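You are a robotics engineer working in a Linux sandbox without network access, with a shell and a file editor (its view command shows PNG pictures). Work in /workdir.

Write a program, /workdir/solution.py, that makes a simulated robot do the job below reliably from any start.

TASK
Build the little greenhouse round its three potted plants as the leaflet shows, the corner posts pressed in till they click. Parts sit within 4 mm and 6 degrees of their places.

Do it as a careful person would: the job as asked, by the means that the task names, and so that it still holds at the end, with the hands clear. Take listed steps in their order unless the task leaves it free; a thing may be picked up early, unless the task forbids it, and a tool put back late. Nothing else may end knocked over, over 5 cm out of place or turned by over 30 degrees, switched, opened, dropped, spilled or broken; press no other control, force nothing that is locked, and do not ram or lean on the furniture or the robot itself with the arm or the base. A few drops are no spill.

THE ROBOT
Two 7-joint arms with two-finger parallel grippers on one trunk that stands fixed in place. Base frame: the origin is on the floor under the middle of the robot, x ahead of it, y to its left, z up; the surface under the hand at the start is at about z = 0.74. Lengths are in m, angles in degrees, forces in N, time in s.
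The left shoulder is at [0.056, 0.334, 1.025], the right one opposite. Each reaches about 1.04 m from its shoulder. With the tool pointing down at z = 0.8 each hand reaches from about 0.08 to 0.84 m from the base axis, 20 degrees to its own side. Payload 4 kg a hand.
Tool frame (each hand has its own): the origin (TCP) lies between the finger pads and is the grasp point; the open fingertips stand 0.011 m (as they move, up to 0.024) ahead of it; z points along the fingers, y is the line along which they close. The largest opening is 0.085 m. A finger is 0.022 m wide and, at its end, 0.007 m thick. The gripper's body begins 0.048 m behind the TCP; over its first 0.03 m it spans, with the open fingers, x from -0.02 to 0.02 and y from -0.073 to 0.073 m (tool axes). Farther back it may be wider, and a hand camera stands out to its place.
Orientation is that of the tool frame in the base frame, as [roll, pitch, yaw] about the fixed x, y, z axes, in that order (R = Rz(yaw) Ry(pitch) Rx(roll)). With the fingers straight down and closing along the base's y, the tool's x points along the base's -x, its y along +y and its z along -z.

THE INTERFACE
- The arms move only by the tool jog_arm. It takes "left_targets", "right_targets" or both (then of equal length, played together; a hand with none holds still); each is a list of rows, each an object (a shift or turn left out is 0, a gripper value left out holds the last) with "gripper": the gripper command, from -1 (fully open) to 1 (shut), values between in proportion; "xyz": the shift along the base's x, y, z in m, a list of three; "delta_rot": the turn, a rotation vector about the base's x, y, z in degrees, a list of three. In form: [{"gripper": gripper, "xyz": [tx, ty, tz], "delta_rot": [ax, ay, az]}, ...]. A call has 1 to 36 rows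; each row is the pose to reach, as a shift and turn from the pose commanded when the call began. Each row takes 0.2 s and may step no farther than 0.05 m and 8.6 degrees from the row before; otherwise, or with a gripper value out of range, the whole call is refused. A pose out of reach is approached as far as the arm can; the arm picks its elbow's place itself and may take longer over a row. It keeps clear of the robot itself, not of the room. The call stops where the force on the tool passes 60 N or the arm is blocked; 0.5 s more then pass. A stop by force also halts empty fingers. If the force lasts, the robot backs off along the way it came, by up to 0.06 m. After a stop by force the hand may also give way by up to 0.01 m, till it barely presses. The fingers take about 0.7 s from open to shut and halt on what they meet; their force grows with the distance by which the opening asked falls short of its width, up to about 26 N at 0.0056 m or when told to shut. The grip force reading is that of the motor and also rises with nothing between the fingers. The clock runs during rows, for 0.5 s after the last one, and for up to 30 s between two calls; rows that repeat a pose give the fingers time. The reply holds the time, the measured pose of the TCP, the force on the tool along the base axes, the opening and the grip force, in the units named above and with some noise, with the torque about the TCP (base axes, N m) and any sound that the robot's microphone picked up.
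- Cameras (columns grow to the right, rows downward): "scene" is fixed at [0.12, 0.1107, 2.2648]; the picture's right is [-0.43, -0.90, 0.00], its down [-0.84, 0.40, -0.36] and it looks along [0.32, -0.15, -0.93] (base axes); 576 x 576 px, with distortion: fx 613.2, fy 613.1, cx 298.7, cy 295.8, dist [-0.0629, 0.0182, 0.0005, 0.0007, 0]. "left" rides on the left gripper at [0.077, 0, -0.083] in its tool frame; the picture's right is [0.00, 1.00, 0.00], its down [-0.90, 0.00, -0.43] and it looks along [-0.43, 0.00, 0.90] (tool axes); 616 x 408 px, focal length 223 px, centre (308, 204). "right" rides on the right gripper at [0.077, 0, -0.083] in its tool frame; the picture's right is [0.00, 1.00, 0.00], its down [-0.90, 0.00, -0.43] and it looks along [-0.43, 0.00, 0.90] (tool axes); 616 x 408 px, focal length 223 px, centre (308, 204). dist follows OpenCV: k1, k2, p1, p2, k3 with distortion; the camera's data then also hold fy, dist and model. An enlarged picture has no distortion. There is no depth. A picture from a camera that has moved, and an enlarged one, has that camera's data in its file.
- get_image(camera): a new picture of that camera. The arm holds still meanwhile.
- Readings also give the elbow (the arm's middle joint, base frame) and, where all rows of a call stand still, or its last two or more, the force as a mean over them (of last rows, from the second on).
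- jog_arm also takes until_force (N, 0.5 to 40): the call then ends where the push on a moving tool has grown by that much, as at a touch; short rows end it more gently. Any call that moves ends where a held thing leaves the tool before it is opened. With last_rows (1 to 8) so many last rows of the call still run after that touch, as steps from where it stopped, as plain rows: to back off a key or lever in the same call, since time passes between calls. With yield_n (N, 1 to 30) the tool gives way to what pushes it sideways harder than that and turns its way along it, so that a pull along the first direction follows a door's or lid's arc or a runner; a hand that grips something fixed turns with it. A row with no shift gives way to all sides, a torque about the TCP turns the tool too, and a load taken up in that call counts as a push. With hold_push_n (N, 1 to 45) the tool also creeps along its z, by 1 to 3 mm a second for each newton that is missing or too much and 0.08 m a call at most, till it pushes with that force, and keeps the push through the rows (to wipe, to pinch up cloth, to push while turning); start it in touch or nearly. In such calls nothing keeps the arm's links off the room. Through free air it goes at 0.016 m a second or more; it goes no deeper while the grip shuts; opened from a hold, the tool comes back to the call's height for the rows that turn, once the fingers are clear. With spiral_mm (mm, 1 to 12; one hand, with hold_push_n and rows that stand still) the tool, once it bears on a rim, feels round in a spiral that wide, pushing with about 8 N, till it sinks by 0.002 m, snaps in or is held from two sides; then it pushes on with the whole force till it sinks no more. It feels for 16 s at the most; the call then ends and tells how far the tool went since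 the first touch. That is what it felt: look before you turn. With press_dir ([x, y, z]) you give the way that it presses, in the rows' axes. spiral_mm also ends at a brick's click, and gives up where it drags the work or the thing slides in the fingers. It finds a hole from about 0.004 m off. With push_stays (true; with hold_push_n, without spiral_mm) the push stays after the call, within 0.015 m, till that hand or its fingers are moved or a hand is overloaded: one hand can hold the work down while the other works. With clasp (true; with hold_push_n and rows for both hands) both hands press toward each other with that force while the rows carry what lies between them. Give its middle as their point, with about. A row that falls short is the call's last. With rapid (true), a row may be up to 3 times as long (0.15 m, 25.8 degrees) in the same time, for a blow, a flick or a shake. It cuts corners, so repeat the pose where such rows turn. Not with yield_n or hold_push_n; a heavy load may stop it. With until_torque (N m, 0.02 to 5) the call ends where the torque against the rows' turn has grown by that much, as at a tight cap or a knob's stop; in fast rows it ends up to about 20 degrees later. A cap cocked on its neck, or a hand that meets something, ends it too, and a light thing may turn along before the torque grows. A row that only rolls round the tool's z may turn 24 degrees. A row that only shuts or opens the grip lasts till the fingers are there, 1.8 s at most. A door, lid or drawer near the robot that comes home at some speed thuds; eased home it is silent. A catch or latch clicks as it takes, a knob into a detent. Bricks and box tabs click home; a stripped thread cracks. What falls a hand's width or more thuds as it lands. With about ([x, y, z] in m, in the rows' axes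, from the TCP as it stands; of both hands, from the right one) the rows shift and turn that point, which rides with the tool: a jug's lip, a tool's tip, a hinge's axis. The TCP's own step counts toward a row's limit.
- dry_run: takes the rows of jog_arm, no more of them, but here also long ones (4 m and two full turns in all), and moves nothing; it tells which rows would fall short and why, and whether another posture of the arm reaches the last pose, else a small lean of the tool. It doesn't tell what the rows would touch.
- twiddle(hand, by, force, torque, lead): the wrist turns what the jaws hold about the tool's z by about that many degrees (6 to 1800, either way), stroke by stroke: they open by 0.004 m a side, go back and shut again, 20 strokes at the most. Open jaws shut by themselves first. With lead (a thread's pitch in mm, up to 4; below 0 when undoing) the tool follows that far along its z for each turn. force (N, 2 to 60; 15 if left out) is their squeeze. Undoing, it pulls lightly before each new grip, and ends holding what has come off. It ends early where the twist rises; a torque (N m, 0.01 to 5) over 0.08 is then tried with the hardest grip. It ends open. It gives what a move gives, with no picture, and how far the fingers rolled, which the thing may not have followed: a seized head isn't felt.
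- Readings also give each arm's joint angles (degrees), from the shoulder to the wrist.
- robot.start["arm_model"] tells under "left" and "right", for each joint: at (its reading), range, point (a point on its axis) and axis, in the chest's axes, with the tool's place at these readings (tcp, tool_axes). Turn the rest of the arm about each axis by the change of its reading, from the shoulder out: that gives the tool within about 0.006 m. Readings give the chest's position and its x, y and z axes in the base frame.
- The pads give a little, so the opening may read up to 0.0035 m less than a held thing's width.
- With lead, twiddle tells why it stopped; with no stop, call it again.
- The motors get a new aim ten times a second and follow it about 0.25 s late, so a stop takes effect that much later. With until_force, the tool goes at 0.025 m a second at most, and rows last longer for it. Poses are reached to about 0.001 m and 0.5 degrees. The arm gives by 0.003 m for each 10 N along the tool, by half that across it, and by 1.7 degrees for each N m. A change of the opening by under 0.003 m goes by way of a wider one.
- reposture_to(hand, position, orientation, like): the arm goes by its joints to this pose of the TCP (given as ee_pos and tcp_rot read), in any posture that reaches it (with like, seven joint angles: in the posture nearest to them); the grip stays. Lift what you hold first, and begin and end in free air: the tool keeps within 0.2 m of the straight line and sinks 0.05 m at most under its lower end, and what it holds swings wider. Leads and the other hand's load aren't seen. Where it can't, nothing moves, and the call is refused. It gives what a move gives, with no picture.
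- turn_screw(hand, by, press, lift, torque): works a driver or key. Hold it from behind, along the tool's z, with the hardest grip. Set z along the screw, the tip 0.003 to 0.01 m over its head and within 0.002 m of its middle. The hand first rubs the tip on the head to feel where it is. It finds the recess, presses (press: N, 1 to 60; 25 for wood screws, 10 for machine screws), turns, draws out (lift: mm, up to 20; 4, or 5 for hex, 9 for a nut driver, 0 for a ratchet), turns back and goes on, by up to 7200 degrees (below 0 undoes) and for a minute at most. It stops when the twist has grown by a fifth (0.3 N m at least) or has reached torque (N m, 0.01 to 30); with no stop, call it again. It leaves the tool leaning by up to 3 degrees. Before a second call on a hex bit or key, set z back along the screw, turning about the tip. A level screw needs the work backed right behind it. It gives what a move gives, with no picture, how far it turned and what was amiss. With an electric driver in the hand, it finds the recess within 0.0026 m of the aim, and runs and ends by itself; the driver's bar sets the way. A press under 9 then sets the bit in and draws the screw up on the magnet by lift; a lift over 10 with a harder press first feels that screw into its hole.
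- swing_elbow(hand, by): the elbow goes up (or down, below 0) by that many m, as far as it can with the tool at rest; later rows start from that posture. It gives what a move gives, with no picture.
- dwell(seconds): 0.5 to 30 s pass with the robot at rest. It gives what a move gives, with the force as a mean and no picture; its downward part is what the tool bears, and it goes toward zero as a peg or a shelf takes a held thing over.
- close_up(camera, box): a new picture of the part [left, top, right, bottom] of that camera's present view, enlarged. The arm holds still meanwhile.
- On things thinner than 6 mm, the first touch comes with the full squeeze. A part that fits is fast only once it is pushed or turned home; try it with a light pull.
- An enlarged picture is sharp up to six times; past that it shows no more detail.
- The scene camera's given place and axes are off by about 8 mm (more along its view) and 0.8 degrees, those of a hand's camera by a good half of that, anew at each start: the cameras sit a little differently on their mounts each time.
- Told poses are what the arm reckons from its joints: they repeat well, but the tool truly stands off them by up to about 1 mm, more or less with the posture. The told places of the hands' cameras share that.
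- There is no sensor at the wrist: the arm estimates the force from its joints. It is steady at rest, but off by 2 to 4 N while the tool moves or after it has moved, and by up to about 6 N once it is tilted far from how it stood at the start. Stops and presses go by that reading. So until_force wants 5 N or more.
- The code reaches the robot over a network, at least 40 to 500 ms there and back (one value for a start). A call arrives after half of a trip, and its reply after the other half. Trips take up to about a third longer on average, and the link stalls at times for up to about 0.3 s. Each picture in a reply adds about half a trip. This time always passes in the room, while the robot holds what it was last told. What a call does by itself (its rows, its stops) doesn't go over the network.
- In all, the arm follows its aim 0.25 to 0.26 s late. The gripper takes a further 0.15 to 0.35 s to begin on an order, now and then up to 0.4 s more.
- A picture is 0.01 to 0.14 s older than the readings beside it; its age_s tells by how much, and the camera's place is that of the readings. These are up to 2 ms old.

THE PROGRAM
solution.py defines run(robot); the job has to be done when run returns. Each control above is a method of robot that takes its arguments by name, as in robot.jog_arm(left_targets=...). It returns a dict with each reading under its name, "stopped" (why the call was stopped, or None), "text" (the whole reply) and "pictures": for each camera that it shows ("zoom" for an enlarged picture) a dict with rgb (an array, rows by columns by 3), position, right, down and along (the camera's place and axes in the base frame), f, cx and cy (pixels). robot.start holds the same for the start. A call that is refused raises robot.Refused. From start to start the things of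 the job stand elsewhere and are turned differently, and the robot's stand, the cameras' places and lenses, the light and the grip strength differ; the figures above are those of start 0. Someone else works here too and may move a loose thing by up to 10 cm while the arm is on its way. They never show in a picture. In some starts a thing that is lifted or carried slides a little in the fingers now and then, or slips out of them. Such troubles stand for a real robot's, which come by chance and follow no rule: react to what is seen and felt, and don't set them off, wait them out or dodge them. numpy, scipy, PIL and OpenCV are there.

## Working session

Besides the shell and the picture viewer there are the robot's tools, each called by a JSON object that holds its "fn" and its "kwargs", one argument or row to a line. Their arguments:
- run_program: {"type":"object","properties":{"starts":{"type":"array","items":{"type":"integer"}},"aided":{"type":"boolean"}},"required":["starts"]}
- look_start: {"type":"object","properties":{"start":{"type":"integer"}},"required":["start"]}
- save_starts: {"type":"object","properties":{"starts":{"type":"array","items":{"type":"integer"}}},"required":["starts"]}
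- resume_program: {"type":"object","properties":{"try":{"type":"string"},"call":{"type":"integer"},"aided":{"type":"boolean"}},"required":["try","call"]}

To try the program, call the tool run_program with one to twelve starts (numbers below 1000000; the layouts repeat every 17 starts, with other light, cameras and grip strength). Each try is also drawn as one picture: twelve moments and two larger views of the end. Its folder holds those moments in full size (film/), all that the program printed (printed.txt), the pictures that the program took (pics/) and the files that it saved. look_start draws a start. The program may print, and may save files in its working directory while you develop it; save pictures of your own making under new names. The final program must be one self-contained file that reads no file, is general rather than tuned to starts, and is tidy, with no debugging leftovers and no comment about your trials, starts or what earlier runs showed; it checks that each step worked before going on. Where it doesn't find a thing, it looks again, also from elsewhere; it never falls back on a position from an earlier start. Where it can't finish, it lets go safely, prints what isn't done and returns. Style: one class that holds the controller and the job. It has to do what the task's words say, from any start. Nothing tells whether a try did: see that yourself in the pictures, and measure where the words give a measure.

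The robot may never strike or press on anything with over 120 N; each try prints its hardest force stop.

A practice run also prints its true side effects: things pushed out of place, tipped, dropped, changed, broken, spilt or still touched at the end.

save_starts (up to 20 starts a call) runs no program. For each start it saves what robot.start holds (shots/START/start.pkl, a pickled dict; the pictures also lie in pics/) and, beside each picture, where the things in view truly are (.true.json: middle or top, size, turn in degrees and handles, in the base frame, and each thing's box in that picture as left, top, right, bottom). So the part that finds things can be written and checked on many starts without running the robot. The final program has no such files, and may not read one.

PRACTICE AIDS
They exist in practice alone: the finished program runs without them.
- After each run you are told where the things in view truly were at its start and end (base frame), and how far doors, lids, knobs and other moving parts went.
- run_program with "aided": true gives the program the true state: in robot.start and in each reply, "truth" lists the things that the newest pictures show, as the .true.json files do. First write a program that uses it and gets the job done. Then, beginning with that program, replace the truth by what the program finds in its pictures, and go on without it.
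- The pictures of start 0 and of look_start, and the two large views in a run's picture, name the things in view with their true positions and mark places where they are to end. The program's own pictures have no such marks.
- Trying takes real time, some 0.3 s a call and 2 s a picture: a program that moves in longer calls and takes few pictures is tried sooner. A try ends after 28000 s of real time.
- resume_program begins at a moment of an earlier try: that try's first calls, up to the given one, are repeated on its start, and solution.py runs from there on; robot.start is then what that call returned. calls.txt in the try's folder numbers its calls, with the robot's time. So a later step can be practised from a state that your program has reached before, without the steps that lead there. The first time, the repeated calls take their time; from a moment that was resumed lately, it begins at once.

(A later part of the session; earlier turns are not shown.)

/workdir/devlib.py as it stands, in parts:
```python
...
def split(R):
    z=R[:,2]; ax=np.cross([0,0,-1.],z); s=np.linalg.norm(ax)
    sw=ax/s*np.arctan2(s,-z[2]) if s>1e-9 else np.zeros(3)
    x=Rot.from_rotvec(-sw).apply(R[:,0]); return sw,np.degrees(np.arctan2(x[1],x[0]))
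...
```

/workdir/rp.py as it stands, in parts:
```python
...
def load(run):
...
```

{"fn": "run_program", "kwargs": {
  "starts": [523,544,545,546,548,550,553,554,555,556,558,559],
  "aided": true
}}

```text
start 523: the program ran to its end; ended at 787 s after 465 calls; force stops 0; side effects: none; picture: runs/043_start523/film.png
truly, at the start (base frame, m): potted ruby houseleek middle [0.395, -0.374, 0.782], turned 140.0 degrees; potted white ghost plant middle [0.425, -0.068, 0.774], turned -116.0 degrees; potted golden sedum middle [0.493, -0.408, 0.774], turned -2.0 degrees; long wall pane middle [0.579, 0.33, 0.795], turned -90.0 degrees; long wall pane middle [0.629, 0.33, 0.795], turned -90.0 degrees; short wall pane middle [0.529, 0.4, 0.795], turned -90.0 degrees; short wall pane middle [0.529, 0.26, 0.795], turned -90.0 degrees; roof frame middle [0.635, -0.255, 0.771], turned -90.0 degrees; roof pane middle [0.465, 0.33, 0.766], turned -90.0 degrees; roof pane middle [0.441, -0.236, 0.758], turned 176.0 degrees; ridge cap middle [0.403, 0.106, 0.754], turned -62.0 degrees; corner post middle [0.683, 0.42, 0.809], turned -90.0 degrees; corner post middle [0.683, 0.36, 0.809], turned -90.0 degrees; corner post middle [0.683, 0.3, 0.809], turned -90.0 degrees; corner post middle [0.683, 0.24, 0.809], turned -90.0 degrees; greenhouse pane board middle [0.545, 0.33, 0.755], turned -90.0 degrees
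truly, at the end (base frame, m): potted ruby houseleek middle [0.575, 0.095, 0.795], turned -130.0 degrees; potted white ghost plant middle [0.575, 0.035, 0.796], turned -56.0 degrees; potted golden sedum middle [0.576, -0.025, 0.796], turned 117.0 degrees; long wall pane middle [0.63, 0.034, 0.808], turned 90.0 degrees; long wall pane middle [0.52, 0.035, 0.808], turned 90.0 degrees; short wall pane middle [0.576, 0.135, 0.808], turned 180.0 degrees; short wall pane middle [0.576, -0.066, 0.808], turned 180.0 degrees; roof frame middle [0.575, 0.036, 0.879], turned -90.0 degrees; roof pane middle [0.537, 0.036, 0.887], turned -90.0 degrees; roof pane middle [0.614, 0.036, 0.887], turned -90.0 degrees; ridge cap middle [0.576, 0.036, 0.904], turned 90.0 degrees; corner post middle [0.52, 0.135, 0.806], turned -91.0 degrees; corner post middle [0.63, -0.065, 0.806], turned -90.0 degrees; corner post middle [0.63, 0.135, 0.806], turned -90.0 degrees; corner post middle [0.52, -0.065, 0.806], turned -90.0 degrees; greenhouse roof board middle [0.545, -0.255, 0.748], turned -90.0 degrees
The greenhouse is built.

start 544: the program ran to its end; ended at 875 s after 500 calls; force stops 0; side effects: none; picture: runs/043_start544/film.png
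truly, at the start (base frame, m): potted ruby houseleek middle [0.561, -0.459, 0.773], turned -71.0 degrees; potted white ghost plant middle [0.486, -0.224, 0.783], turned -126.0 degrees; potted golden sedum middle [0.528, -0.099, 0.774], turned -64.0 degrees; long wall pane middle [0.673, 0.286, 0.795], turned -90.0 degrees; long wall pane middle [0.723, 0.286, 0.795], turned -90.0 degrees; short wall pane middle [0.622, 0.356, 0.795], turned -90.0 degrees; short wall pane middle [0.623, 0.216, 0.795], turned -90.0 degrees; roof frame middle [0.779, -0.366, 0.771], turned -38.0 degrees; roof pane middle [0.552, 0.322, 0.766], turned -85.0 degrees; roof pane middle [0.61, -0.305, 0.766], turned -90.0 degrees; ridge cap middle [0.49, 0.053, 0.754], turned -88.0 degrees; corner post middle [0.777, 0.376, 0.809], turned -90.0 degrees; corner post middle [0.777, 0.316, 0.809], turned -90.0 degrees; corner post middle [0.777, 0.256, 0.809], turned -90.0 degrees; corner post middle [0.777, 0.196, 0.809], turned -90.0 degrees; greenhouse pane board middle [0.639, 0.286, 0.755], turned -90.0 degrees
truly, at the end (base frame, m): potted ruby houseleek middle [0.675, 0.044, 0.795], turned -101.0 degrees; potted white ghost plant middle [0.675, -0.015, 0.796], turned -36.0 degrees; potted golden sedum middle [0.675, -0.074, 0.796], turned -124.0 degrees; long wall pane middle [0.73, -0.015, 0.808], turned -90.0 degrees; long wall pane middle [0.62, -0.016, 0.808], turned -90.0 degrees; short wall pane middle [0.676, 0.085, 0.808], turned 0.0 degrees; short wall pane middle [0.675, -0.115, 0.808], turned 0.0 degrees; roof frame middle [0.675, -0.015, 0.879], turned 90.0 degrees; roof pane middle [0.713, -0.016, 0.887], turned -90.0 degrees; roof pane middle [0.637, -0.015, 0.887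], turned -90.0 degrees; ridge cap middle [0.675, -0.014, 0.904], turned -90.0 degrees; corner post middle [0.62, -0.115, 0.806], turned -90.0 degrees; corner post middle [0.62, 0.085, 0.806], turned -90.0 degrees; corner post middle [0.73, 0.085, 0.806], turned -90.0 degrees; corner post middle [0.73, -0.115, 0.806], turned -90.0 degrees; greenhouse roof board middle [0.645, -0.305, 0.748], turned -90.0 degrees
ridge cap: it is not where it was expected
The greenhouse is built.

start 545: the program ran to its end; ended at 995 s after 575 calls; force stops 0; side effects: none; picture: runs/043_start545/film.png
truly, at the start (base frame, m): potted ruby houseleek middle [0.475, -0.277, 0.782], turned -129.0 degrees; potted white ghost plant middle [0.46, -0.128, 0.762], turned -142.0 degrees; potted golden sedum middle [0.53, -0.454, 0.774], turned -144.0 degrees; long wall pane middle [0.629, 0.28, 0.795], turned -90.0 degrees; long wall pane middle [0.679, 0.28, 0.795], turned -90.0 degrees; short wall pane middle [0.579, 0.35, 0.795], turned -90.0 degrees; short wall pane middle [0.579, 0.21, 0.795], turned -90.0 degrees; roof frame middle [0.694, -0.282, 0.771], turned 93.0 degrees; roof pane middle [0.515, 0.28, 0.766], turned -90.0 degrees; roof pane middle [0.448, -0.466, 0.756], turned 87.0 degrees; ridge cap middle [0.452, 0.28, 0.765], turned -90.0 degrees; corner post middle [0.733, 0.37, 0.809], turned -90.0 degrees; corner post middle [0.733, 0.31, 0.809], turned -90.0 degrees; corner post middle [0.733, 0.25, 0.809], turned -90.0 degrees; corner post middle [0.733, 0.19, 0.809], turned -90.0 degrees; greenhouse pane board middle [0.595, 0.28, 0.755], turned -90.0 degrees
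truly, at the end (base frame, m): potted ruby houseleek middle [0.624, 0.045, 0.795], turned -70.0 degrees; potted white ghost plant middle [0.625, -0.015, 0.796], turned -100.0 degrees; potted golden sedum middle [0.625, -0.074, 0.796], turned -109.0 degrees; long wall pane middle [0.68, -0.016, 0.808], turned -90.0 degrees; long wall pane middle [0.571, -0.016, 0.808], turned -90.0 degrees; short wall pane middle [0.626, 0.085, 0.808], turned 0.0 degrees; short wall pane middle [0.625, -0.115, 0.808], turned 180.0 degrees; roof frame middle [0.625, -0.014, 0.879], turned -90.0 degrees; roof pane middle [0.587, -0.015, 0.887], turned -90.0 degrees; roof pane middle [0.663, -0.015, 0.887], turned 90.0 degrees; ridge cap middle [0.625, -0.014, 0.904], turned -90.0 degrees; corner post middle [0.57, 0.085, 0.806], turned -90.0 degrees; corner post middle [0.68, 0.085, 0.806], turned -89.0 degrees; corner post middle [0.57, -0.115, 0.806], turned -90.0 degrees; corner post middle [0.68, -0.115, 0.806], turned -91.0 degrees; greenhouse roof board middle [0.595, -0.305, 0.748], turned -90.0 degrees
right wall pane: it slipped out of the fingers
second roof pane: it slipped out of the fingers
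The greenhouse is built.

start 546: the program ran to its end; ended at 812 s after 455 calls; force stops 0; side effects: none; picture: runs/043_start546/film.png
truly, at the start (base frame, m): potted ruby houseleek middle [0.362, -0.147, 0.773], turned 16.0 degrees; potted white ghost plant middle [0.446, -0.096, 0.774], turned 68.0 degrees; potted golden sedum middle [0.382, -0.3, 0.783], turned 3.0 degrees; long wall pane middle [0.576, 0.294, 0.795], turned -93.0 degrees; long wall pane middle [0.626, 0.292, 0.795], turned -93.0 degrees; short wall pane middle [0.53, 0.367, 0.795], turned -93.0 degrees; short wall pane middle [0.523, 0.227, 0.795], turned -93.0 degrees; roof frame middle [0.686, -0.388, 0.77], turned -79.0 degrees; roof pane middle [0.45, 0.337, 0.764], turned 86.0 degrees; roof pane middle [0.51, -0.305, 0.766], turned -90.0 degrees; ridge cap middle [0.349, 0.127, 0.754], turned -90.0 degrees; corner post middle [0.685, 0.379, 0.809], turned -93.0 degrees; corner post middle [0.682, 0.319, 0.809], turned -93.0 degrees; corner post middle [0.679, 0.259, 0.809], turned -93.0 degrees; corner post middle [0.676, 0.199, 0.809], turned -93.0 degrees; greenhouse pane board middle [0.543, 0.296, 0.755], turned -93.0 degrees
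truly, at the end (base frame, m): potted ruby houseleek middle [0.575, 0.045, 0.795], turned 16.0 degrees; potted white ghost plant middle [0.575, -0.015, 0.796], turned 8.0 degrees; potted golden sedum middle [0.575, -0.075, 0.796], turned 34.0 degrees; long wall pane middle [0.63, -0.017, 0.808], turned 90.0 degrees; long wall pane middle [0.52, -0.016, 0.808], turned 90.0 degrees; short wall pane middle [0.575, -0.115, 0.808], turned 180.0 degrees; short wall pane middle [0.576, 0.086, 0.808], turned 180.0 degrees; roof frame middle [0.574, -0.014, 0.879], turned 90.0 degrees; roof pane middle [0.613, -0.013, 0.887], turned 90.0 degrees; roof pane middle [0.536, -0.014, 0.887], turned -90.0 degrees; ridge cap middle [0.575, -0.014, 0.904], turned -90.0 degrees; corner post middle [0.63, -0.115, 0.806], turned -89.0 degrees; corner post middle [0.63, 0.085, 0.806], turned -90.0 degrees; corner post middle [0.52, -0.115, 0.806], turned -90.0 degrees; corner post middle [0.52, 0.085, 0.806], turned -90.0 degrees; greenhouse roof board middle [0.545, -0.305, 0.748], turned -90.0 degrees
The greenhouse is built.

start 548: the program ran to its end; ended at 717 s after 456 calls; force stops 0; side effects: none; picture: runs/043_start548/film.png
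truly, at the start (base frame, m): potted ruby houseleek middle [0.443, -0.279, 0.782], turned 128.0 degrees; potted white ghost plant middle [0.474, 0.0, 0.774], turned 48.0 degrees; potted golden sedum middle [0.474, -0.094, 0.774], turned 6.0 degrees; long wall pane middle [0.629, 0.28, 0.795], turned -90.0 degrees; long wall pane middle [0.679, 0.28, 0.795], turned -90.0 degrees; short wall pane middle [0.579, 0.35, 0.795], turned -90.0 degrees; short wall pane middle [0.579, 0.21, 0.795], turned -90.0 degrees; roof frame middle [0.672, -0.366, 0.771], turned 85.0 degrees; roof pane middle [0.515, 0.28, 0.766], turned -90.0 degrees; roof pane middle [0.56, -0.305, 0.766], turned -90.0 degrees; ridge cap middle [0.452, 0.28, 0.765], turned -90.0 degrees; corner post middle [0.733, 0.37, 0.809], turned -90.0 degrees; corner post middle [0.733, 0.31, 0.809], turned -90.0 degrees; corner post middle [0.733, 0.25, 0.809], turned -90.0 degrees; corner post middle [0.733, 0.19, 0.809], turned -90.0 degrees; greenhouse pane board middle [0.595, 0.28, 0.755], turned -90.0 degrees
truly, at the end (base frame, m): potted ruby houseleek middle [0.625, 0.045, 0.795], turned -172.0 degrees; potted white ghost plant middle [0.625, -0.015, 0.796], turned 108.0 degrees; potted golden sedum middle [0.626, -0.075, 0.796], turned -54.0 degrees; long wall pane middle [0.569, -0.015, 0.808], turned -90.0 degrees; long wall pane middle [0.68, -0.016, 0.808], turned -90.0 degrees; short wall pane middle [0.625, -0.116, 0.808], turned 180.0 degrees; short wall pane middle [0.626, 0.085, 0.808], turned 180.0 degrees; roof frame middle [0.625, -0.015, 0.879], turned 90.0 degrees; roof pane middle [0.587, -0.015, 0.887], turned -90.0 degrees; roof pane middle [0.663, -0.013, 0.887], turned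 -90.0 degrees; ridge cap middle [0.625, -0.014, 0.904], turned -91.0 degrees; corner post middle [0.57, 0.085, 0.806], turned -90.0 degrees; corner post middle [0.57, -0.115, 0.806], turned -90.0 degrees; corner post middle [0.68, 0.085, 0.806], turned -90.0 degrees; corner post middle [0.68, -0.115, 0.806], turned -90.0 degrees; greenhouse roof board middle [0.595, -0.305, 0.748], turned -90.0 degrees
The greenhouse is built.

start 550: the program ran to its end; ended at 722 s after 460 calls; force stops 0; side effects: none; picture: runs/043_start550/film.png
truly, at the start (base frame, m): potted ruby houseleek middle [0.445, -0.296, 0.782], turned -118.0 degrees; potted white ghost plant middle [0.457, 0.005, 0.774], turned 49.0 degrees; potted golden sedum middle [0.473, 0.135, 0.774], turned -119.0 degrees; long wall pane middle [0.628, 0.389, 0.795], turned -92.0 degrees; long wall pane middle [0.678, 0.387, 0.795], turned -92.0 degrees; short wall pane middle [0.58, 0.461, 0.795], turned -92.0 degrees; short wall pane middle [0.575, 0.321, 0.795], turned -92.0 degrees; roof frame middle [0.734, -0.283, 0.771], turned 159.0 degrees; roof pane middle [0.514, 0.393, 0.766], turned -92.0 degrees; roof pane middle [0.56, -0.205, 0.766], turned -90.0 degrees; ridge cap middle [0.451, 0.395, 0.765], turned -92.0 degrees; corner post middle [0.735, 0.475, 0.809], turned -92.0 degrees; corner post middle [0.733, 0.415, 0.809], turned -92.0 degrees; corner post middle [0.73, 0.355, 0.809], turned -92.0 degrees; corner post middle [0.728, 0.295, 0.809], turned -92.0 degrees; greenhouse pane board middle [0.594, 0.39, 0.755], turned -92.0 degrees
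truly, at the end (base frame, m): potted ruby houseleek middle [0.625, 0.145, 0.795], turned -56.0 degrees; potted white ghost plant middle [0.625, 0.085, 0.796], turned -10.0 degrees; potted golden sedum middle [0.625, 0.026, 0.796], turned -59.0 degrees; long wall pane middle [0.681, 0.084, 0.808], turned 90.0 degrees; long wall pane middle [0.57, 0.085, 0.808], turned 90.0 degrees; short wall pane middle [0.626, -0.014, 0.808], turned -180.0 degrees; short wall pane middle [0.625, 0.185, 0.808], turned 180.0 degrees; roof frame middle [0.625, 0.085, 0.879], turned -90.0 degrees; roof pane middle [0.663, 0.083, 0.887], turned -90.0 degrees; roof pane middle [0.587, 0.086, 0.887], turned -90.0 degrees; ridge cap middle [0.624, 0.085, 0.904], turned 90.0 degrees; corner post middle [0.57, -0.015, 0.806], turned -90.0 degrees; corner post middle [0.57, 0.185, 0.806], turned -89.0 degrees; corner post middle [0.68, -0.015, 0.806], turned -90.0 degrees; corner post middle [0.68, 0.185, 0.806], turned -89.0 degrees; greenhouse roof board middle [0.595, -0.205, 0.748], turned -90.0 degrees
The greenhouse is built.

start 553: the program ran to its end; ended at 1002 s after 519 calls; force stops 0; side effects: none; picture: runs/043_start553/film.png
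truly, at the start (base frame, m): potted ruby houseleek middle [0.478, -0.119, 0.773], turned -173.0 degrees; potted white ghost plant middle [0.471, -0.391, 0.783], turned 117.0 degrees; potted golden sedum middle [0.436, -0.301, 0.783], turned -2.0 degrees; long wall pane middle [0.627, 0.282, 0.795], turned -91.0 degrees; long wall pane middle [0.677, 0.281, 0.795], turned -91.0 degrees; short wall pane middle [0.579, 0.353, 0.795], turned -91.0 degrees; short wall pane middle [0.576, 0.213, 0.795], turned -91.0 degrees; roof frame middle [0.704, -0.314, 0.771], turned 94.0 degrees; roof pane middle [0.461, 0.044, 0.749], turned -72.0 degrees; roof pane middle [0.56, -0.305, 0.766], turned -90.0 degrees; ridge cap middle [0.516, 0.387, 0.759], turned 93.0 degrees; corner post middle [0.733, 0.37, 0.809], turned -91.0 degrees; corner post middle [0.732, 0.31, 0.809], turned -91.0 degrees; corner post middle [0.731, 0.25, 0.809], turned -91.0 degrees; corner post middle [0.729, 0.19, 0.809], turned -91.0 degrees; slate base middle [0.625, -0.015, 0.756], turned -90.0 degrees
truly, at the end (base frame, m): potted ruby houseleek middle [0.625, 0.045, 0.795], turned -173.0 degrees; potted white ghost plant middle [0.625, -0.015, 0.796], turned 117.0 degrees; potted golden sedum middle [0.625, -0.075, 0.796], turned 118.0 degrees; long wall pane middle [0.57, -0.015, 0.808], turned 90.0 degrees; long wall pane middle [0.68, -0.016, 0.808], turned 90.0 degrees; short wall pane middle [0.626, -0.115, 0.808], turned 180.0 degrees; short wall pane middle [0.625, 0.085, 0.808], turned 180.0 degrees; roof frame middle [0.625, -0.015, 0.879], turned -90.0 degrees; roof pane middle [0.587, -0.016, 0.887], turned -90.0 degrees; roof pane middle [0.663, -0.015, 0.887], turned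 -90.0 degrees; ridge cap middle [0.625, -0.016, 0.904], turned -90.0 degrees; corner post middle [0.68, 0.085, 0.806], turned -90.0 degrees; corner post middle [0.57, 0.085, 0.806], turned -90.0 degrees; corner post middle [0.57, -0.115, 0.806], turned -90.0 degrees; corner post middle [0.68, -0.115, 0.806], turned -90.0 degrees; greenhouse roof board middle [0.595, -0.305, 0.748], turned -90.0 degrees
left wall pane: it was not found
The greenhouse is built.

start 554: the program ran to its end; ended at 827 s after 502 calls; force stops 0; side effects: none; picture: runs/043_start554/film.png
truly, at the start (base frame, m): potted ruby houseleek middle [0.485, -0.389, 0.762], turned 167.0 degrees; potted white ghost plant middle [0.759, -0.013, 0.774], turned -166.0 degrees; potted golden sedum middle [0.659, -0.141, 0.783], turned -75.0 degrees; long wall pane middle [0.629, 0.38, 0.795], turned -90.0 degrees; long wall pane middle [0.679, 0.38, 0.795], turned -90.0 degrees; short wall pane middle [0.579, 0.45, 0.795], turned -90.0 degrees; short wall pane middle [0.579, 0.31, 0.795], turned -90.0 degrees; roof frame middle [0.752, -0.28, 0.771], turned -162.0 degrees; roof pane middle [0.515, 0.38, 0.766], turned -90.0 degrees; roof pane middle [0.499, -0.19, 0.758], turned -88.0 degrees; ridge cap middle [0.422, 0.253, 0.751], turned -77.0 degrees; corner post middle [0.733, 0.47, 0.809], turned -90.0 degrees; corner post middle [0.733, 0.41, 0.809], turned -90.0 degrees; corner post middle [0.733, 0.35, 0.809], turned -90.0 degrees; corner post middle [0.733, 0.29, 0.809], turned -90.0 degrees; greenhouse pane board middle [0.595, 0.38, 0.755], turned -90.0 degrees
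truly, at the end (base frame, m): potted ruby houseleek middle [0.625, 0.145, 0.795], turned -147.0 degrees; potted white ghost plant middle [0.625, 0.086, 0.796], turned 133.0 degrees; potted golden sedum middle [0.625, 0.025, 0.796], turned -15.0 degrees; long wall pane middle [0.68, 0.085, 0.808], turned 90.0 degrees; long wall pane middle [0.57, 0.084, 0.808], turned 90.0 degrees; short wall pane middle [0.625, 0.185, 0.808], turned -180.0 degrees; short wall pane middle [0.625, -0.015, 0.808], turned 0.0 degrees; roof frame middle [0.625, 0.086, 0.879], turned -90.0 degrees; roof pane middle [0.587, 0.086, 0.887], turned -90.0 degrees; roof pane middle [0.663, 0.087, 0.887], turned -90.0 degrees; ridge cap middle [0.625, 0.086, 0.904], turned 90.0 degrees; corner post middle [0.57, -0.015, 0.806], turned -90.0 degrees; corner post middle [0.57, 0.185, 0.806], turned -90.0 degrees; corner post middle [0.68, 0.185, 0.806], turned -90.0 degrees; corner post middle [0.68, -0.015, 0.806], turned -90.0 degrees; greenhouse roof board middle [0.622, -0.204, 0.748], turned -89.0 degrees
The greenhouse is built.

start 555: the program ran to its end; ended at 768 s after 471 calls; force stops 0; side effects: none; picture: runs/043_start555/film.png
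truly, at the start (base frame, m): potted ruby houseleek middle [0.431, -0.379, 0.762], turned -4.0 degrees; potted white ghost plant middle [0.429, 0.024, 0.774], turned -146.0 degrees; potted golden sedum middle [0.385, -0.234, 0.783], turned 43.0 degrees; long wall pane middle [0.579, 0.38, 0.795], turned -90.0 degrees; long wall pane middle [0.629, 0.38, 0.795], turned -90.0 degrees; short wall pane middle [0.529, 0.45, 0.795], turned -90.0 degrees; short wall pane middle [0.529, 0.31, 0.795], turned -90.0 degrees; roof frame middle [0.626, -0.263, 0.771], turned 97.0 degrees; roof pane middle [0.465, 0.38, 0.766], turned -90.0 degrees; roof pane middle [0.51, -0.205, 0.766], turned -90.0 degrees; ridge cap middle [0.402, 0.38, 0.765], turned -90.0 degrees; corner post middle [0.683, 0.47, 0.809], turned -90.0 degrees; corner post middle [0.683, 0.41, 0.809], turned -90.0 degrees; corner post middle [0.683, 0.35, 0.809], turned -90.0 degrees; corner post middle [0.683, 0.29, 0.809], turned -90.0 degrees; greenhouse pane board middle [0.545, 0.38, 0.755], turned -90.0 degrees
truly, at the end (base frame, m): potted ruby houseleek middle [0.575, 0.145, 0.795], turned 102.0 degrees; potted white ghost plant middle [0.575, 0.085, 0.796], turned -86.0 degrees; potted golden sedum middle [0.575, 0.025, 0.796], turned 163.0 degrees; long wall pane middle [0.631, 0.085, 0.808], turned -90.0 degrees; long wall pane middle [0.521, 0.085, 0.808], turned -90.0 degrees; short wall pane middle [0.575, 0.184, 0.808], turned 0.0 degrees; short wall pane middle [0.575, -0.015, 0.808], turned 180.0 degrees; roof frame middle [0.575, 0.085, 0.879], turned -90.0 degrees; roof pane middle [0.613, 0.085, 0.887], turned -90.0 degrees; roof pane middle [0.537, 0.084, 0.887], turned -90.0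 degrees; ridge cap middle [0.575, 0.084, 0.904], turned 90.0 degrees; corner post middle [0.52, -0.015, 0.806], turned -90.0 degrees; corner post middle [0.63, 0.185, 0.806], turned -90.0 degrees; corner post middle [0.52, 0.185, 0.806], turned -90.0 degrees; corner post middle [0.63, -0.015, 0.806], turned -90.0 degrees; greenhouse roof board middle [0.545, -0.205, 0.748], turned -90.0 degrees
The greenhouse is built.

start 556: the program ran to its end; ended at 920 s after 467 calls; force stops 0; side effects: none; picture: runs/043_start556/film.png
truly, at the start (base frame, m): potted ruby houseleek middle [0.46, -0.173, 0.773], turned 149.0 degrees; potted white ghost plant middle [0.52, -0.302, 0.783], turned 54.0 degrees; potted golden sedum middle [0.576, -0.489, 0.762], turned 173.0 degrees; long wall pane middle [0.679, 0.28, 0.795], turned -90.0 degrees; long wall pane middle [0.729, 0.28, 0.795], turned -90.0 degrees; short wall pane middle [0.629, 0.35, 0.795], turned -90.0 degrees; short wall pane middle [0.629, 0.21, 0.795], turned -90.0 degrees; roof frame middle [0.747, -0.362, 0.771], turned 98.0 degrees; roof pane middle [0.565, 0.28, 0.766], turned -90.0 degrees; roof pane middle [0.61, -0.305, 0.766], turned -90.0 degrees; ridge cap middle [0.464, 0.348, 0.754], turned -88.0 degrees; corner post middle [0.783, 0.37, 0.809], turned -90.0 degrees; corner post middle [0.783, 0.31, 0.809], turned -90.0 degrees; corner post middle [0.783, 0.25, 0.809], turned -90.0 degrees; corner post middle [0.783, 0.19, 0.809], turned -90.0 degrees; greenhouse roof board middle [0.645, -0.305, 0.748], turned -90.0 degrees
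truly, at the end (base frame, m): potted ruby houseleek middle [0.675, 0.045, 0.795], turned 179.0 degrees; potted white ghost plant middle [0.675, -0.015, 0.796], turned 144.0 degrees; potted golden sedum middle [0.675, -0.076, 0.796], turned -18.0 degrees; long wall pane middle [0.73, -0.015, 0.808], turned -90.0 degrees; long wall pane middle [0.62, -0.016, 0.808], turned -90.0 degrees; short wall pane middle [0.676, -0.115, 0.808], turned 180.0 degrees; short wall pane middle [0.676, 0.085, 0.808], turned 0.0 degrees; roof frame middle [0.675, -0.014, 0.879], turned -90.0 degrees; roof pane middle [0.713, -0.016, 0.887], turned -90.0 degrees; roof pane middle [0.637, -0.015, 0.887], turned -90.0 degrees; ridge cap middle [0.675, -0.014, 0.904], turned -90.0 degrees; corner post middle [0.62, 0.085, 0.806], turned -90.0 degrees; corner post middle [0.73, 0.085, 0.806], turned -90.0 degrees; corner post middle [0.73, -0.115, 0.806], turned -90.0 degrees; corner post middle [0.62, -0.115, 0.806], turned -90.0 degrees; greenhouse roof board middle [0.645, -0.305, 0.748], turned -90.0 degrees
The greenhouse is built.

start 558: the program ran to its end; ended at 764 s after 495 calls; force stops 0; side effects: none; picture: runs/043_start558/film.png
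truly, at the start (base frame, m): potted ruby houseleek middle [0.466, -0.379, 0.773], turned -62.0 degrees; potted white ghost plant middle [0.449, 0.205, 0.774], turned 138.0 degrees; potted golden sedum middle [0.483, 0.075, 0.774], turned -26.0 degrees; long wall pane middle [0.629, 0.43, 0.795], turned -90.0 degrees; long wall pane middle [0.679, 0.43, 0.795], turned -90.0 degrees; short wall pane middle [0.579, 0.5, 0.795], turned -90.0 degrees; short wall pane middle [0.579, 0.36, 0.795], turned -90.0 degrees; roof frame middle [0.758, -0.207, 0.771], turned -161.0 degrees; roof pane middle [0.515, 0.43, 0.766], turned -90.0 degrees; roof pane middle [0.516, -0.076, 0.764], turned 171.0 degrees; ridge cap middle [0.452, 0.43, 0.765], turned -90.0 degrees; corner post middle [0.733, 0.52, 0.809], turned -90.0 degrees; corner post middle [0.733, 0.46, 0.809], turned -90.0 degrees; corner post middle [0.733, 0.4, 0.809], turned -90.0 degrees; corner post middle [0.733, 0.34, 0.809], turned -90.0 degrees; greenhouse roof board middle [0.607, -0.143, 0.748], turned -91.0 degrees
truly, at the end (base frame, m): potted ruby houseleek middle [0.625, 0.195, 0.795], turned 28.0 degrees; potted white ghost plant middle [0.625, 0.135, 0.796], turned 110.0 degrees; potted golden sedum middle [0.625, 0.075, 0.796], turned 34.0 degrees; long wall pane middle [0.68, 0.135, 0.808], turned 90.0 degrees; long wall pane middle [0.57, 0.136, 0.808], turned -90.0 degrees; short wall pane middle [0.626, 0.234, 0.808], turned 180.0 degrees; short wall pane middle [0.625, 0.035, 0.808], turned -180.0 degrees; roof frame middle [0.625, 0.135, 0.879], turned -90.0 degrees; roof pane middle [0.587, 0.135, 0.887], turned -90.0 degrees; roof pane middle [0.663, 0.134, 0.887], turned -90.0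 degrees; ridge cap middle [0.625, 0.135, 0.904], turned -90.0 degrees; corner post middle [0.68, 0.035, 0.806], turned -90.0 degrees; corner post middle [0.57, 0.035, 0.806], turned -90.0 degrees; corner post middle [0.68, 0.235, 0.806], turned -90.0 degrees; corner post middle [0.57, 0.235, 0.806], turned -90.0 degrees; greenhouse roof board middle [0.607, -0.143, 0.748], turned -91.0 degrees
potted white ghost plant: it is not where it was expected
The greenhouse is built.

start 559: the program ran to its end; ended at 859 s after 495 calls; force stops 0; side effects: none; picture: runs/043_start559/film.png
truly, at the start (base frame, m): potted ruby houseleek middle [0.525, -0.389, 0.773], turned 114.0 degrees; potted white ghost plant middle [0.464, 0.127, 0.774], turned 85.0 degrees; potted golden sedum middle [0.541, -0.289, 0.783], turned -114.0 degrees; long wall pane middle [0.679, 0.38, 0.795], turned -90.0 degrees; long wall pane middle [0.729, 0.38, 0.795], turned -90.0 degrees; short wall pane middle [0.629, 0.45, 0.795], turned -90.0 degrees; short wall pane middle [0.629, 0.31, 0.795], turned -90.0 degrees; roof frame middle [0.735, -0.205, 0.771], turned -90.0 degrees; roof pane middle [0.565, 0.38, 0.766], turned -90.0 degrees; roof pane middle [0.619, -0.278, 0.766], turned 93.0 degrees; ridge cap middle [0.502, 0.38, 0.765], turned -90.0 degrees; corner post middle [0.783, 0.47, 0.809], turned -90.0 degrees; corner post middle [0.783, 0.41, 0.809], turned -90.0 degrees; corner post middle [0.783, 0.35, 0.809], turned -90.0 degrees; corner post middle [0.783, 0.29, 0.809], turned -90.0 degrees; greenhouse roof board middle [0.645, -0.205, 0.748], turned -90.0 degrees
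truly, at the end (base frame, m): potted ruby houseleek middle [0.675, 0.144, 0.795], turned -157.0 degrees; potted white ghost plant middle [0.675, 0.084, 0.796], turned 115.0 degrees; potted golden sedum middle [0.675, 0.025, 0.796], turned -24.0 degrees; long wall pane middle [0.729, 0.085, 0.808], turned 90.0 degrees; long wall pane middle [0.621, 0.084, 0.808], turned -90.0 degrees; short wall pane middle [0.675, -0.015, 0.808], turned 180.0 degrees; short wall pane middle [0.675, 0.184, 0.808], turned 0.0 degrees; roof frame middle [0.676, 0.085, 0.879], turned -90.0 degrees; roof pane middle [0.714, 0.087, 0.887], turned -90.0 degrees; roof pane middle [0.638, 0.085, 0.887], turned 90.0 degrees; ridge cap middle [0.676, 0.085, 0.904], turned 90.0 degrees; corner post middle [0.73, 0.185, 0.806], turned -90.0 degrees; corner post middle [0.62, -0.015, 0.806], turned -90.0 degrees; corner post middle [0.73, -0.015, 0.806], turned -90.0 degrees; corner post middle [0.62, 0.185, 0.806], turned -89.0 degrees; greenhouse roof board middle [0.645, -0.205, 0.748], turned -90.0 degrees
far right post: it is not where it was expected
The greenhouse is built.
```

```bash
cd /workdir && cp bak/solution041.py solution.py; grep -c FAILED runs/043_*/dev.txt; grep -H -B4 -A3 "SETBACK" runs/043_start5{44,53,58,59}/dev.txt | cut -c1-330 | sed 's/runs.043_start//; s/dev.txt//'; grep "survey f" runs/043_start553/dev.txt
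python3 - <<'E'
import pickle,glob,re,numpy as np
s,L=pickle.load(open('runs/043_start554/log.pkl','rb')); last=None
for i,(n,k,r) in enumerate(L):
    if isinstance(r,dict):
        for t in r.get('truth') or []:
            if 'roof board' in t['name'] and (t['centre'],t['yaw'])!=last: last=(t['centre'],t['yaw']); print(i+1,last)
for f in sorted(glob.glob('runs/043_*/dev.txt')):
    T=open(f).read()
    q=lambda pat:[float(x) for x in re.findall(pat,T)]
    rest=np.array([[float(y) for y in x.split()] for x in re.findall(r'rest \[([^\]]*)\]',T)])
    print(f[5:17],'reach',sorted(q(r'reach_for #\d+ n\d q ([\d.]+)'))[:3],'aim',sorted(q(r'aim #\d+ n\d q ([\d.]+)'))[:3],'site',sorted(q(r'site q ([\d.]+)'))[:3],'rest max',abs(rest).max(0),'insp',min(max(map(int,x.split(','))) for x in re.findall(r'inspect.* q \[([^\]]*)\]',T)))
E
```

```text
runs/043_start523/dev.txt:0
runs/043_start544/dev.txt:0
runs/043_start545/dev.txt:0
runs/043_start546/dev.txt:0
runs/043_start548/dev.txt:0
runs/043_start550/dev.txt:0
runs/043_start553/dev.txt:1
runs/043_start554/dev.txt:0
runs/043_start555/dev.txt:0
runs/043_start556/dev.txt:0
runs/043_start558/dev.txt:0
runs/043_start559/dev.txt:0
544/-  #412 t=700.3 reposture_to []
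544/-#422 t=723 survey examine cap [(179, 96, 30), (178, 95, 30), (145, 61, 21), (135, 42, 19), (127, 53, 19), (104, 40, 17), (88, 46, 20), (81, 55, 20), (51, 65, 26), (46, 61, 26), (23, 70, 26), (5, 83, 34)] err [ 0.1  0.3 -0.8] yaw -0.2 tilt 4.1/0
544/-#422 t=723 ridge cap: right cost 3.2 lean 30 yaw 91>90 from [490.   53.2 750.9] 
544/-  reach_for #426 n1 q 0.32 step [0. 0. 0. 0. 0. 0.] err [ 0.1  0.3 -0.8] yaw -0.2 tilt 4.1/0 track [0. 0. 0. 0. 0. 0.]
544/:#426 t=740 SETBACK it is not where it was expected
544/-#457 t=780 survey cap[490  53 753]
544/-#467 t=804 survey examine cap [(179, 97, 31), (178, 95, 30), (148, 50, 20), (130, 57, 20), (126, 51, 18), (104, 44, 18), (86, 53, 22), (67, 56, 20), (52, 66, 25), (46, 72, 25), (28, 65, 25), (5, 84, 35)] err [ 0.1  0.3 -0.5] yaw -0.2 tilt 4.1/0
544/-#467 t=804 ridge cap: right cost 3.2 lean 30 yaw 91>90 from [490.   53.3 751.2] 
--
553/-  aim #249 n2 q 0.83 step [-0.3 -0.1  0.4 -0.   0.2  0.1] err [-0.1 -0.3 -0.1] yaw 0.3 tilt 0.2/1 track [0. 0. 0. 0. 0. 0.] qs [39, 37, 34, 31, 35, 28, 36]
553/-  #254 t=495.0 jog_arm ["stopped in row 13 (left hand): the force on the tool changed by as much as was asked; the commanded pose now lies on the row's line, as far along as the tool got"]
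553/-    rest [ 0.1 -0.8  0.5] F [-2.0, 0.0, -0.1]  
553/-  inspect #259 short pane n2 q [90, 80] a [44, 41] off [ 0.2 -0.4 -0.1  0.   0.  -0.1] err [-0.7 -0.   0.3] yaw -0.1 tilt 0.0/0
553/:#261 t=503 SETBACK it was not found
553/-  #274 t=527.6 reposture_to []
553/-#294 t=553 survey frame[ 704 -314  749] roof pane[ 560 -305  756] roof pane[462  44 739] cap[516 387 755] long pane[679 281 748] long pane[631 282 748] short pane[577 213 748]
553/-#294 t=553 left wall pane: left cost 1.6 lean 12 yaw 89>-0 from [576.9 213.1 748.3] 
--
558/-  inspect #87 pot n1 q [94, 92] a [48, 47] off [ 0.2  0.4 -0.6 -0.2 -0.3 -0. ] err [-0.2 -0.  -0.3] yaw 0.0 tilt 0.4/0
558/-#87 t=149 potted white ghost plant: left cost 0.5 lean 12 yaw 60>60 from [448.8 204.1 739.4] 
558/-  reach_for #91 n1 q 0.90 step [-0.5  0.3 -0.3 -0.1 -0.4  0. ] err [-0.6 -1.  -1.2] yaw 0.0 tilt 0.4/0 track [0. 0. 0. 0. 0. 0.]
558/-  reach_for #95 n1 q 0.00 step [0. 0. 0. 0. 0. 0.] err [-0.6 85.  -1.2] yaw 0.0 tilt 0.4/0 track [0. 0. 0. 0. 0. 0.]
558/:#95 t=165 SETBACK it is not where it was expected
558/-  #108 t=185.9 reposture_to []
558/-#128 t=201 survey frame[ 758 -208  748] post[733 519 764] post[733 459 765] post[733 339 765] post[733 399 765] pot[483  74 740] pot[449 119 740] roof pane[515 430 756] roof pane[517 -76 753] cap[452 430 761] long pane[681 429 747] long pane[629 429 747] short pane[581 499 747] short pane[580 359 749]
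558/-#128 t=201 potted white ghost plant: left cost 0.7 lean 12 yaw 90>60 from [448.5 118.5 739.7] 
--
559/-  inspect #133 pot n1 q [95, 93] a [52, 52] off [-0.  -0.1 -0.1  0.   0.2 -0. ] err [ 0.2 -0.1 -0.8] yaw 0.0 tilt 0.2/0
559/-#133 t=243 far right post: left cost 0.6 lean 22 yaw 1>-0 from [783.  470.  764.9] 
559/-  reach_for #136 n1 q 0.55 step [-3.7 -0.2 -0.7 -0.3  2.3 -1.1] err [-2.  -0.  -0.7] yaw 0.4 tilt 2.1/0 track [0. 0. 0. 0. 0. 0.]
559/-  reach_for #140 n1 q 0.34 step [0. 0. 0. 0. 0. 0.] err [-2.  -0.  -0.7] yaw 0.4 tilt 2.1/0 track [0. 0. 0. 0. 0. 0.]
559/:#140 t=254 SETBACK it is not where it was expected
559/-  #154 t=280.9 reposture_to []
559/-#174 t=303 survey frame[ 735 -205  749] post[782 470 766] post[783 350 766] post[782 410 766] post[783 290 765] roof pane[ 620 -278  757] roof pane[565 380 755] cap[502 380 761] long pane[681 380 748] long pane[731 380 748] short pane[630 449 748] short pane[629 310 748]
559/-#174 t=303 far right post: left cost 0.6 lean 22 yaw -0>-0 from [782.6 349.5 765.5] 
#63 t=123 survey frame[ 704 -314  750] post[733 369 765] post[732 310 765] post[729 189 765] pot[ 479 -119  741] pot[ 471 -391  747] pot[ 436 -301  747] roof pane[462  44 740] roof pane[ 561 -305  756] cap[516 387 756] long pane[678 280 749] long pane[629 282 749] post[730 249 765] short pane[579 352 749]
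#294 t=553 survey frame[ 704 -314  749] roof pane[ 560 -305  756] roof pane[462  44 739] cap[516 387 755] long pane[679 281 748] long pane[631 282 748] short pane[577 213 748]
5 ([0.622, -0.204, 0.748], -89.0)
043_start523 reach [0.51, 0.66, 0.74] aim [0.74, 0.74, 0.75] site [0.73, 0.84, 0.84] rest max [1.4 0.7 1.3] insp 72
043_start544 reach [0.32, 0.6, 0.61] aim [0.69, 0.69, 0.77] site [0.71, 0.75, 0.76] rest max [0.9 1.1 1.4] insp 78
043_start545 reach [0.53, 0.71, 0.72] aim [0.7, 0.75, 0.82] site [0.63, 0.73, 0.78] rest max [0.9 0.7 1.7] insp 76
043_start546 reach [0.65, 0.68, 0.7] aim [0.82, 0.84, 0.85] site [0.58, 0.82, 0.86] rest max [0.8 0.8 1.2] insp 77
043_start548 reach [0.5, 0.72, 0.73] aim [0.71, 0.73, 0.76] site [0.62, 0.71, 0.76] rest max [1.2 0.6 1.5] insp 77
043_start550 reach [0.63, 0.63, 0.66] aim [0.82, 0.84, 0.88] site [0.8, 0.81, 0.81] rest max [1.4 0.6 1. ] insp 85
043_start553 reach [0.47, 0.63, 0.64] aim [0.64, 0.72, 0.74] site [0.38, 0.78, 0.78] rest max [ 1.2  1.  20.2] insp 74
043_start554 reach [0.48, 0.51, 0.63] aim [0.8, 0.8, 0.82] site [0.53, 0.7, 0.78] rest max [1.  0.6 4.1] insp 79
043_start555 reach [0.5, 0.52, 0.58] aim [0.84, 0.88, 0.88] site [0.61, 0.79, 0.83] rest max [1.5 0.7 0.7] insp 85
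043_start556 reach [0.57, 0.66, 0.7] aim [0.72, 0.72, 0.74] site [0.67, 0.68, 0.7] rest max [1.1 0.4 2.3] insp 80
043_start558 reach [0.0, 0.58, 0.67] aim [0.72, 0.73, 0.73] site [0.52, 0.69, 0.73] rest max [1.3 0.7 1. ] insp 80
043_start559 reach [0.34, 0.42, 0.55] aim [0.71, 0.74, 0.74] site [0.79, 0.81, 0.82] rest max [1.2 1.  2.1] insp 81
```

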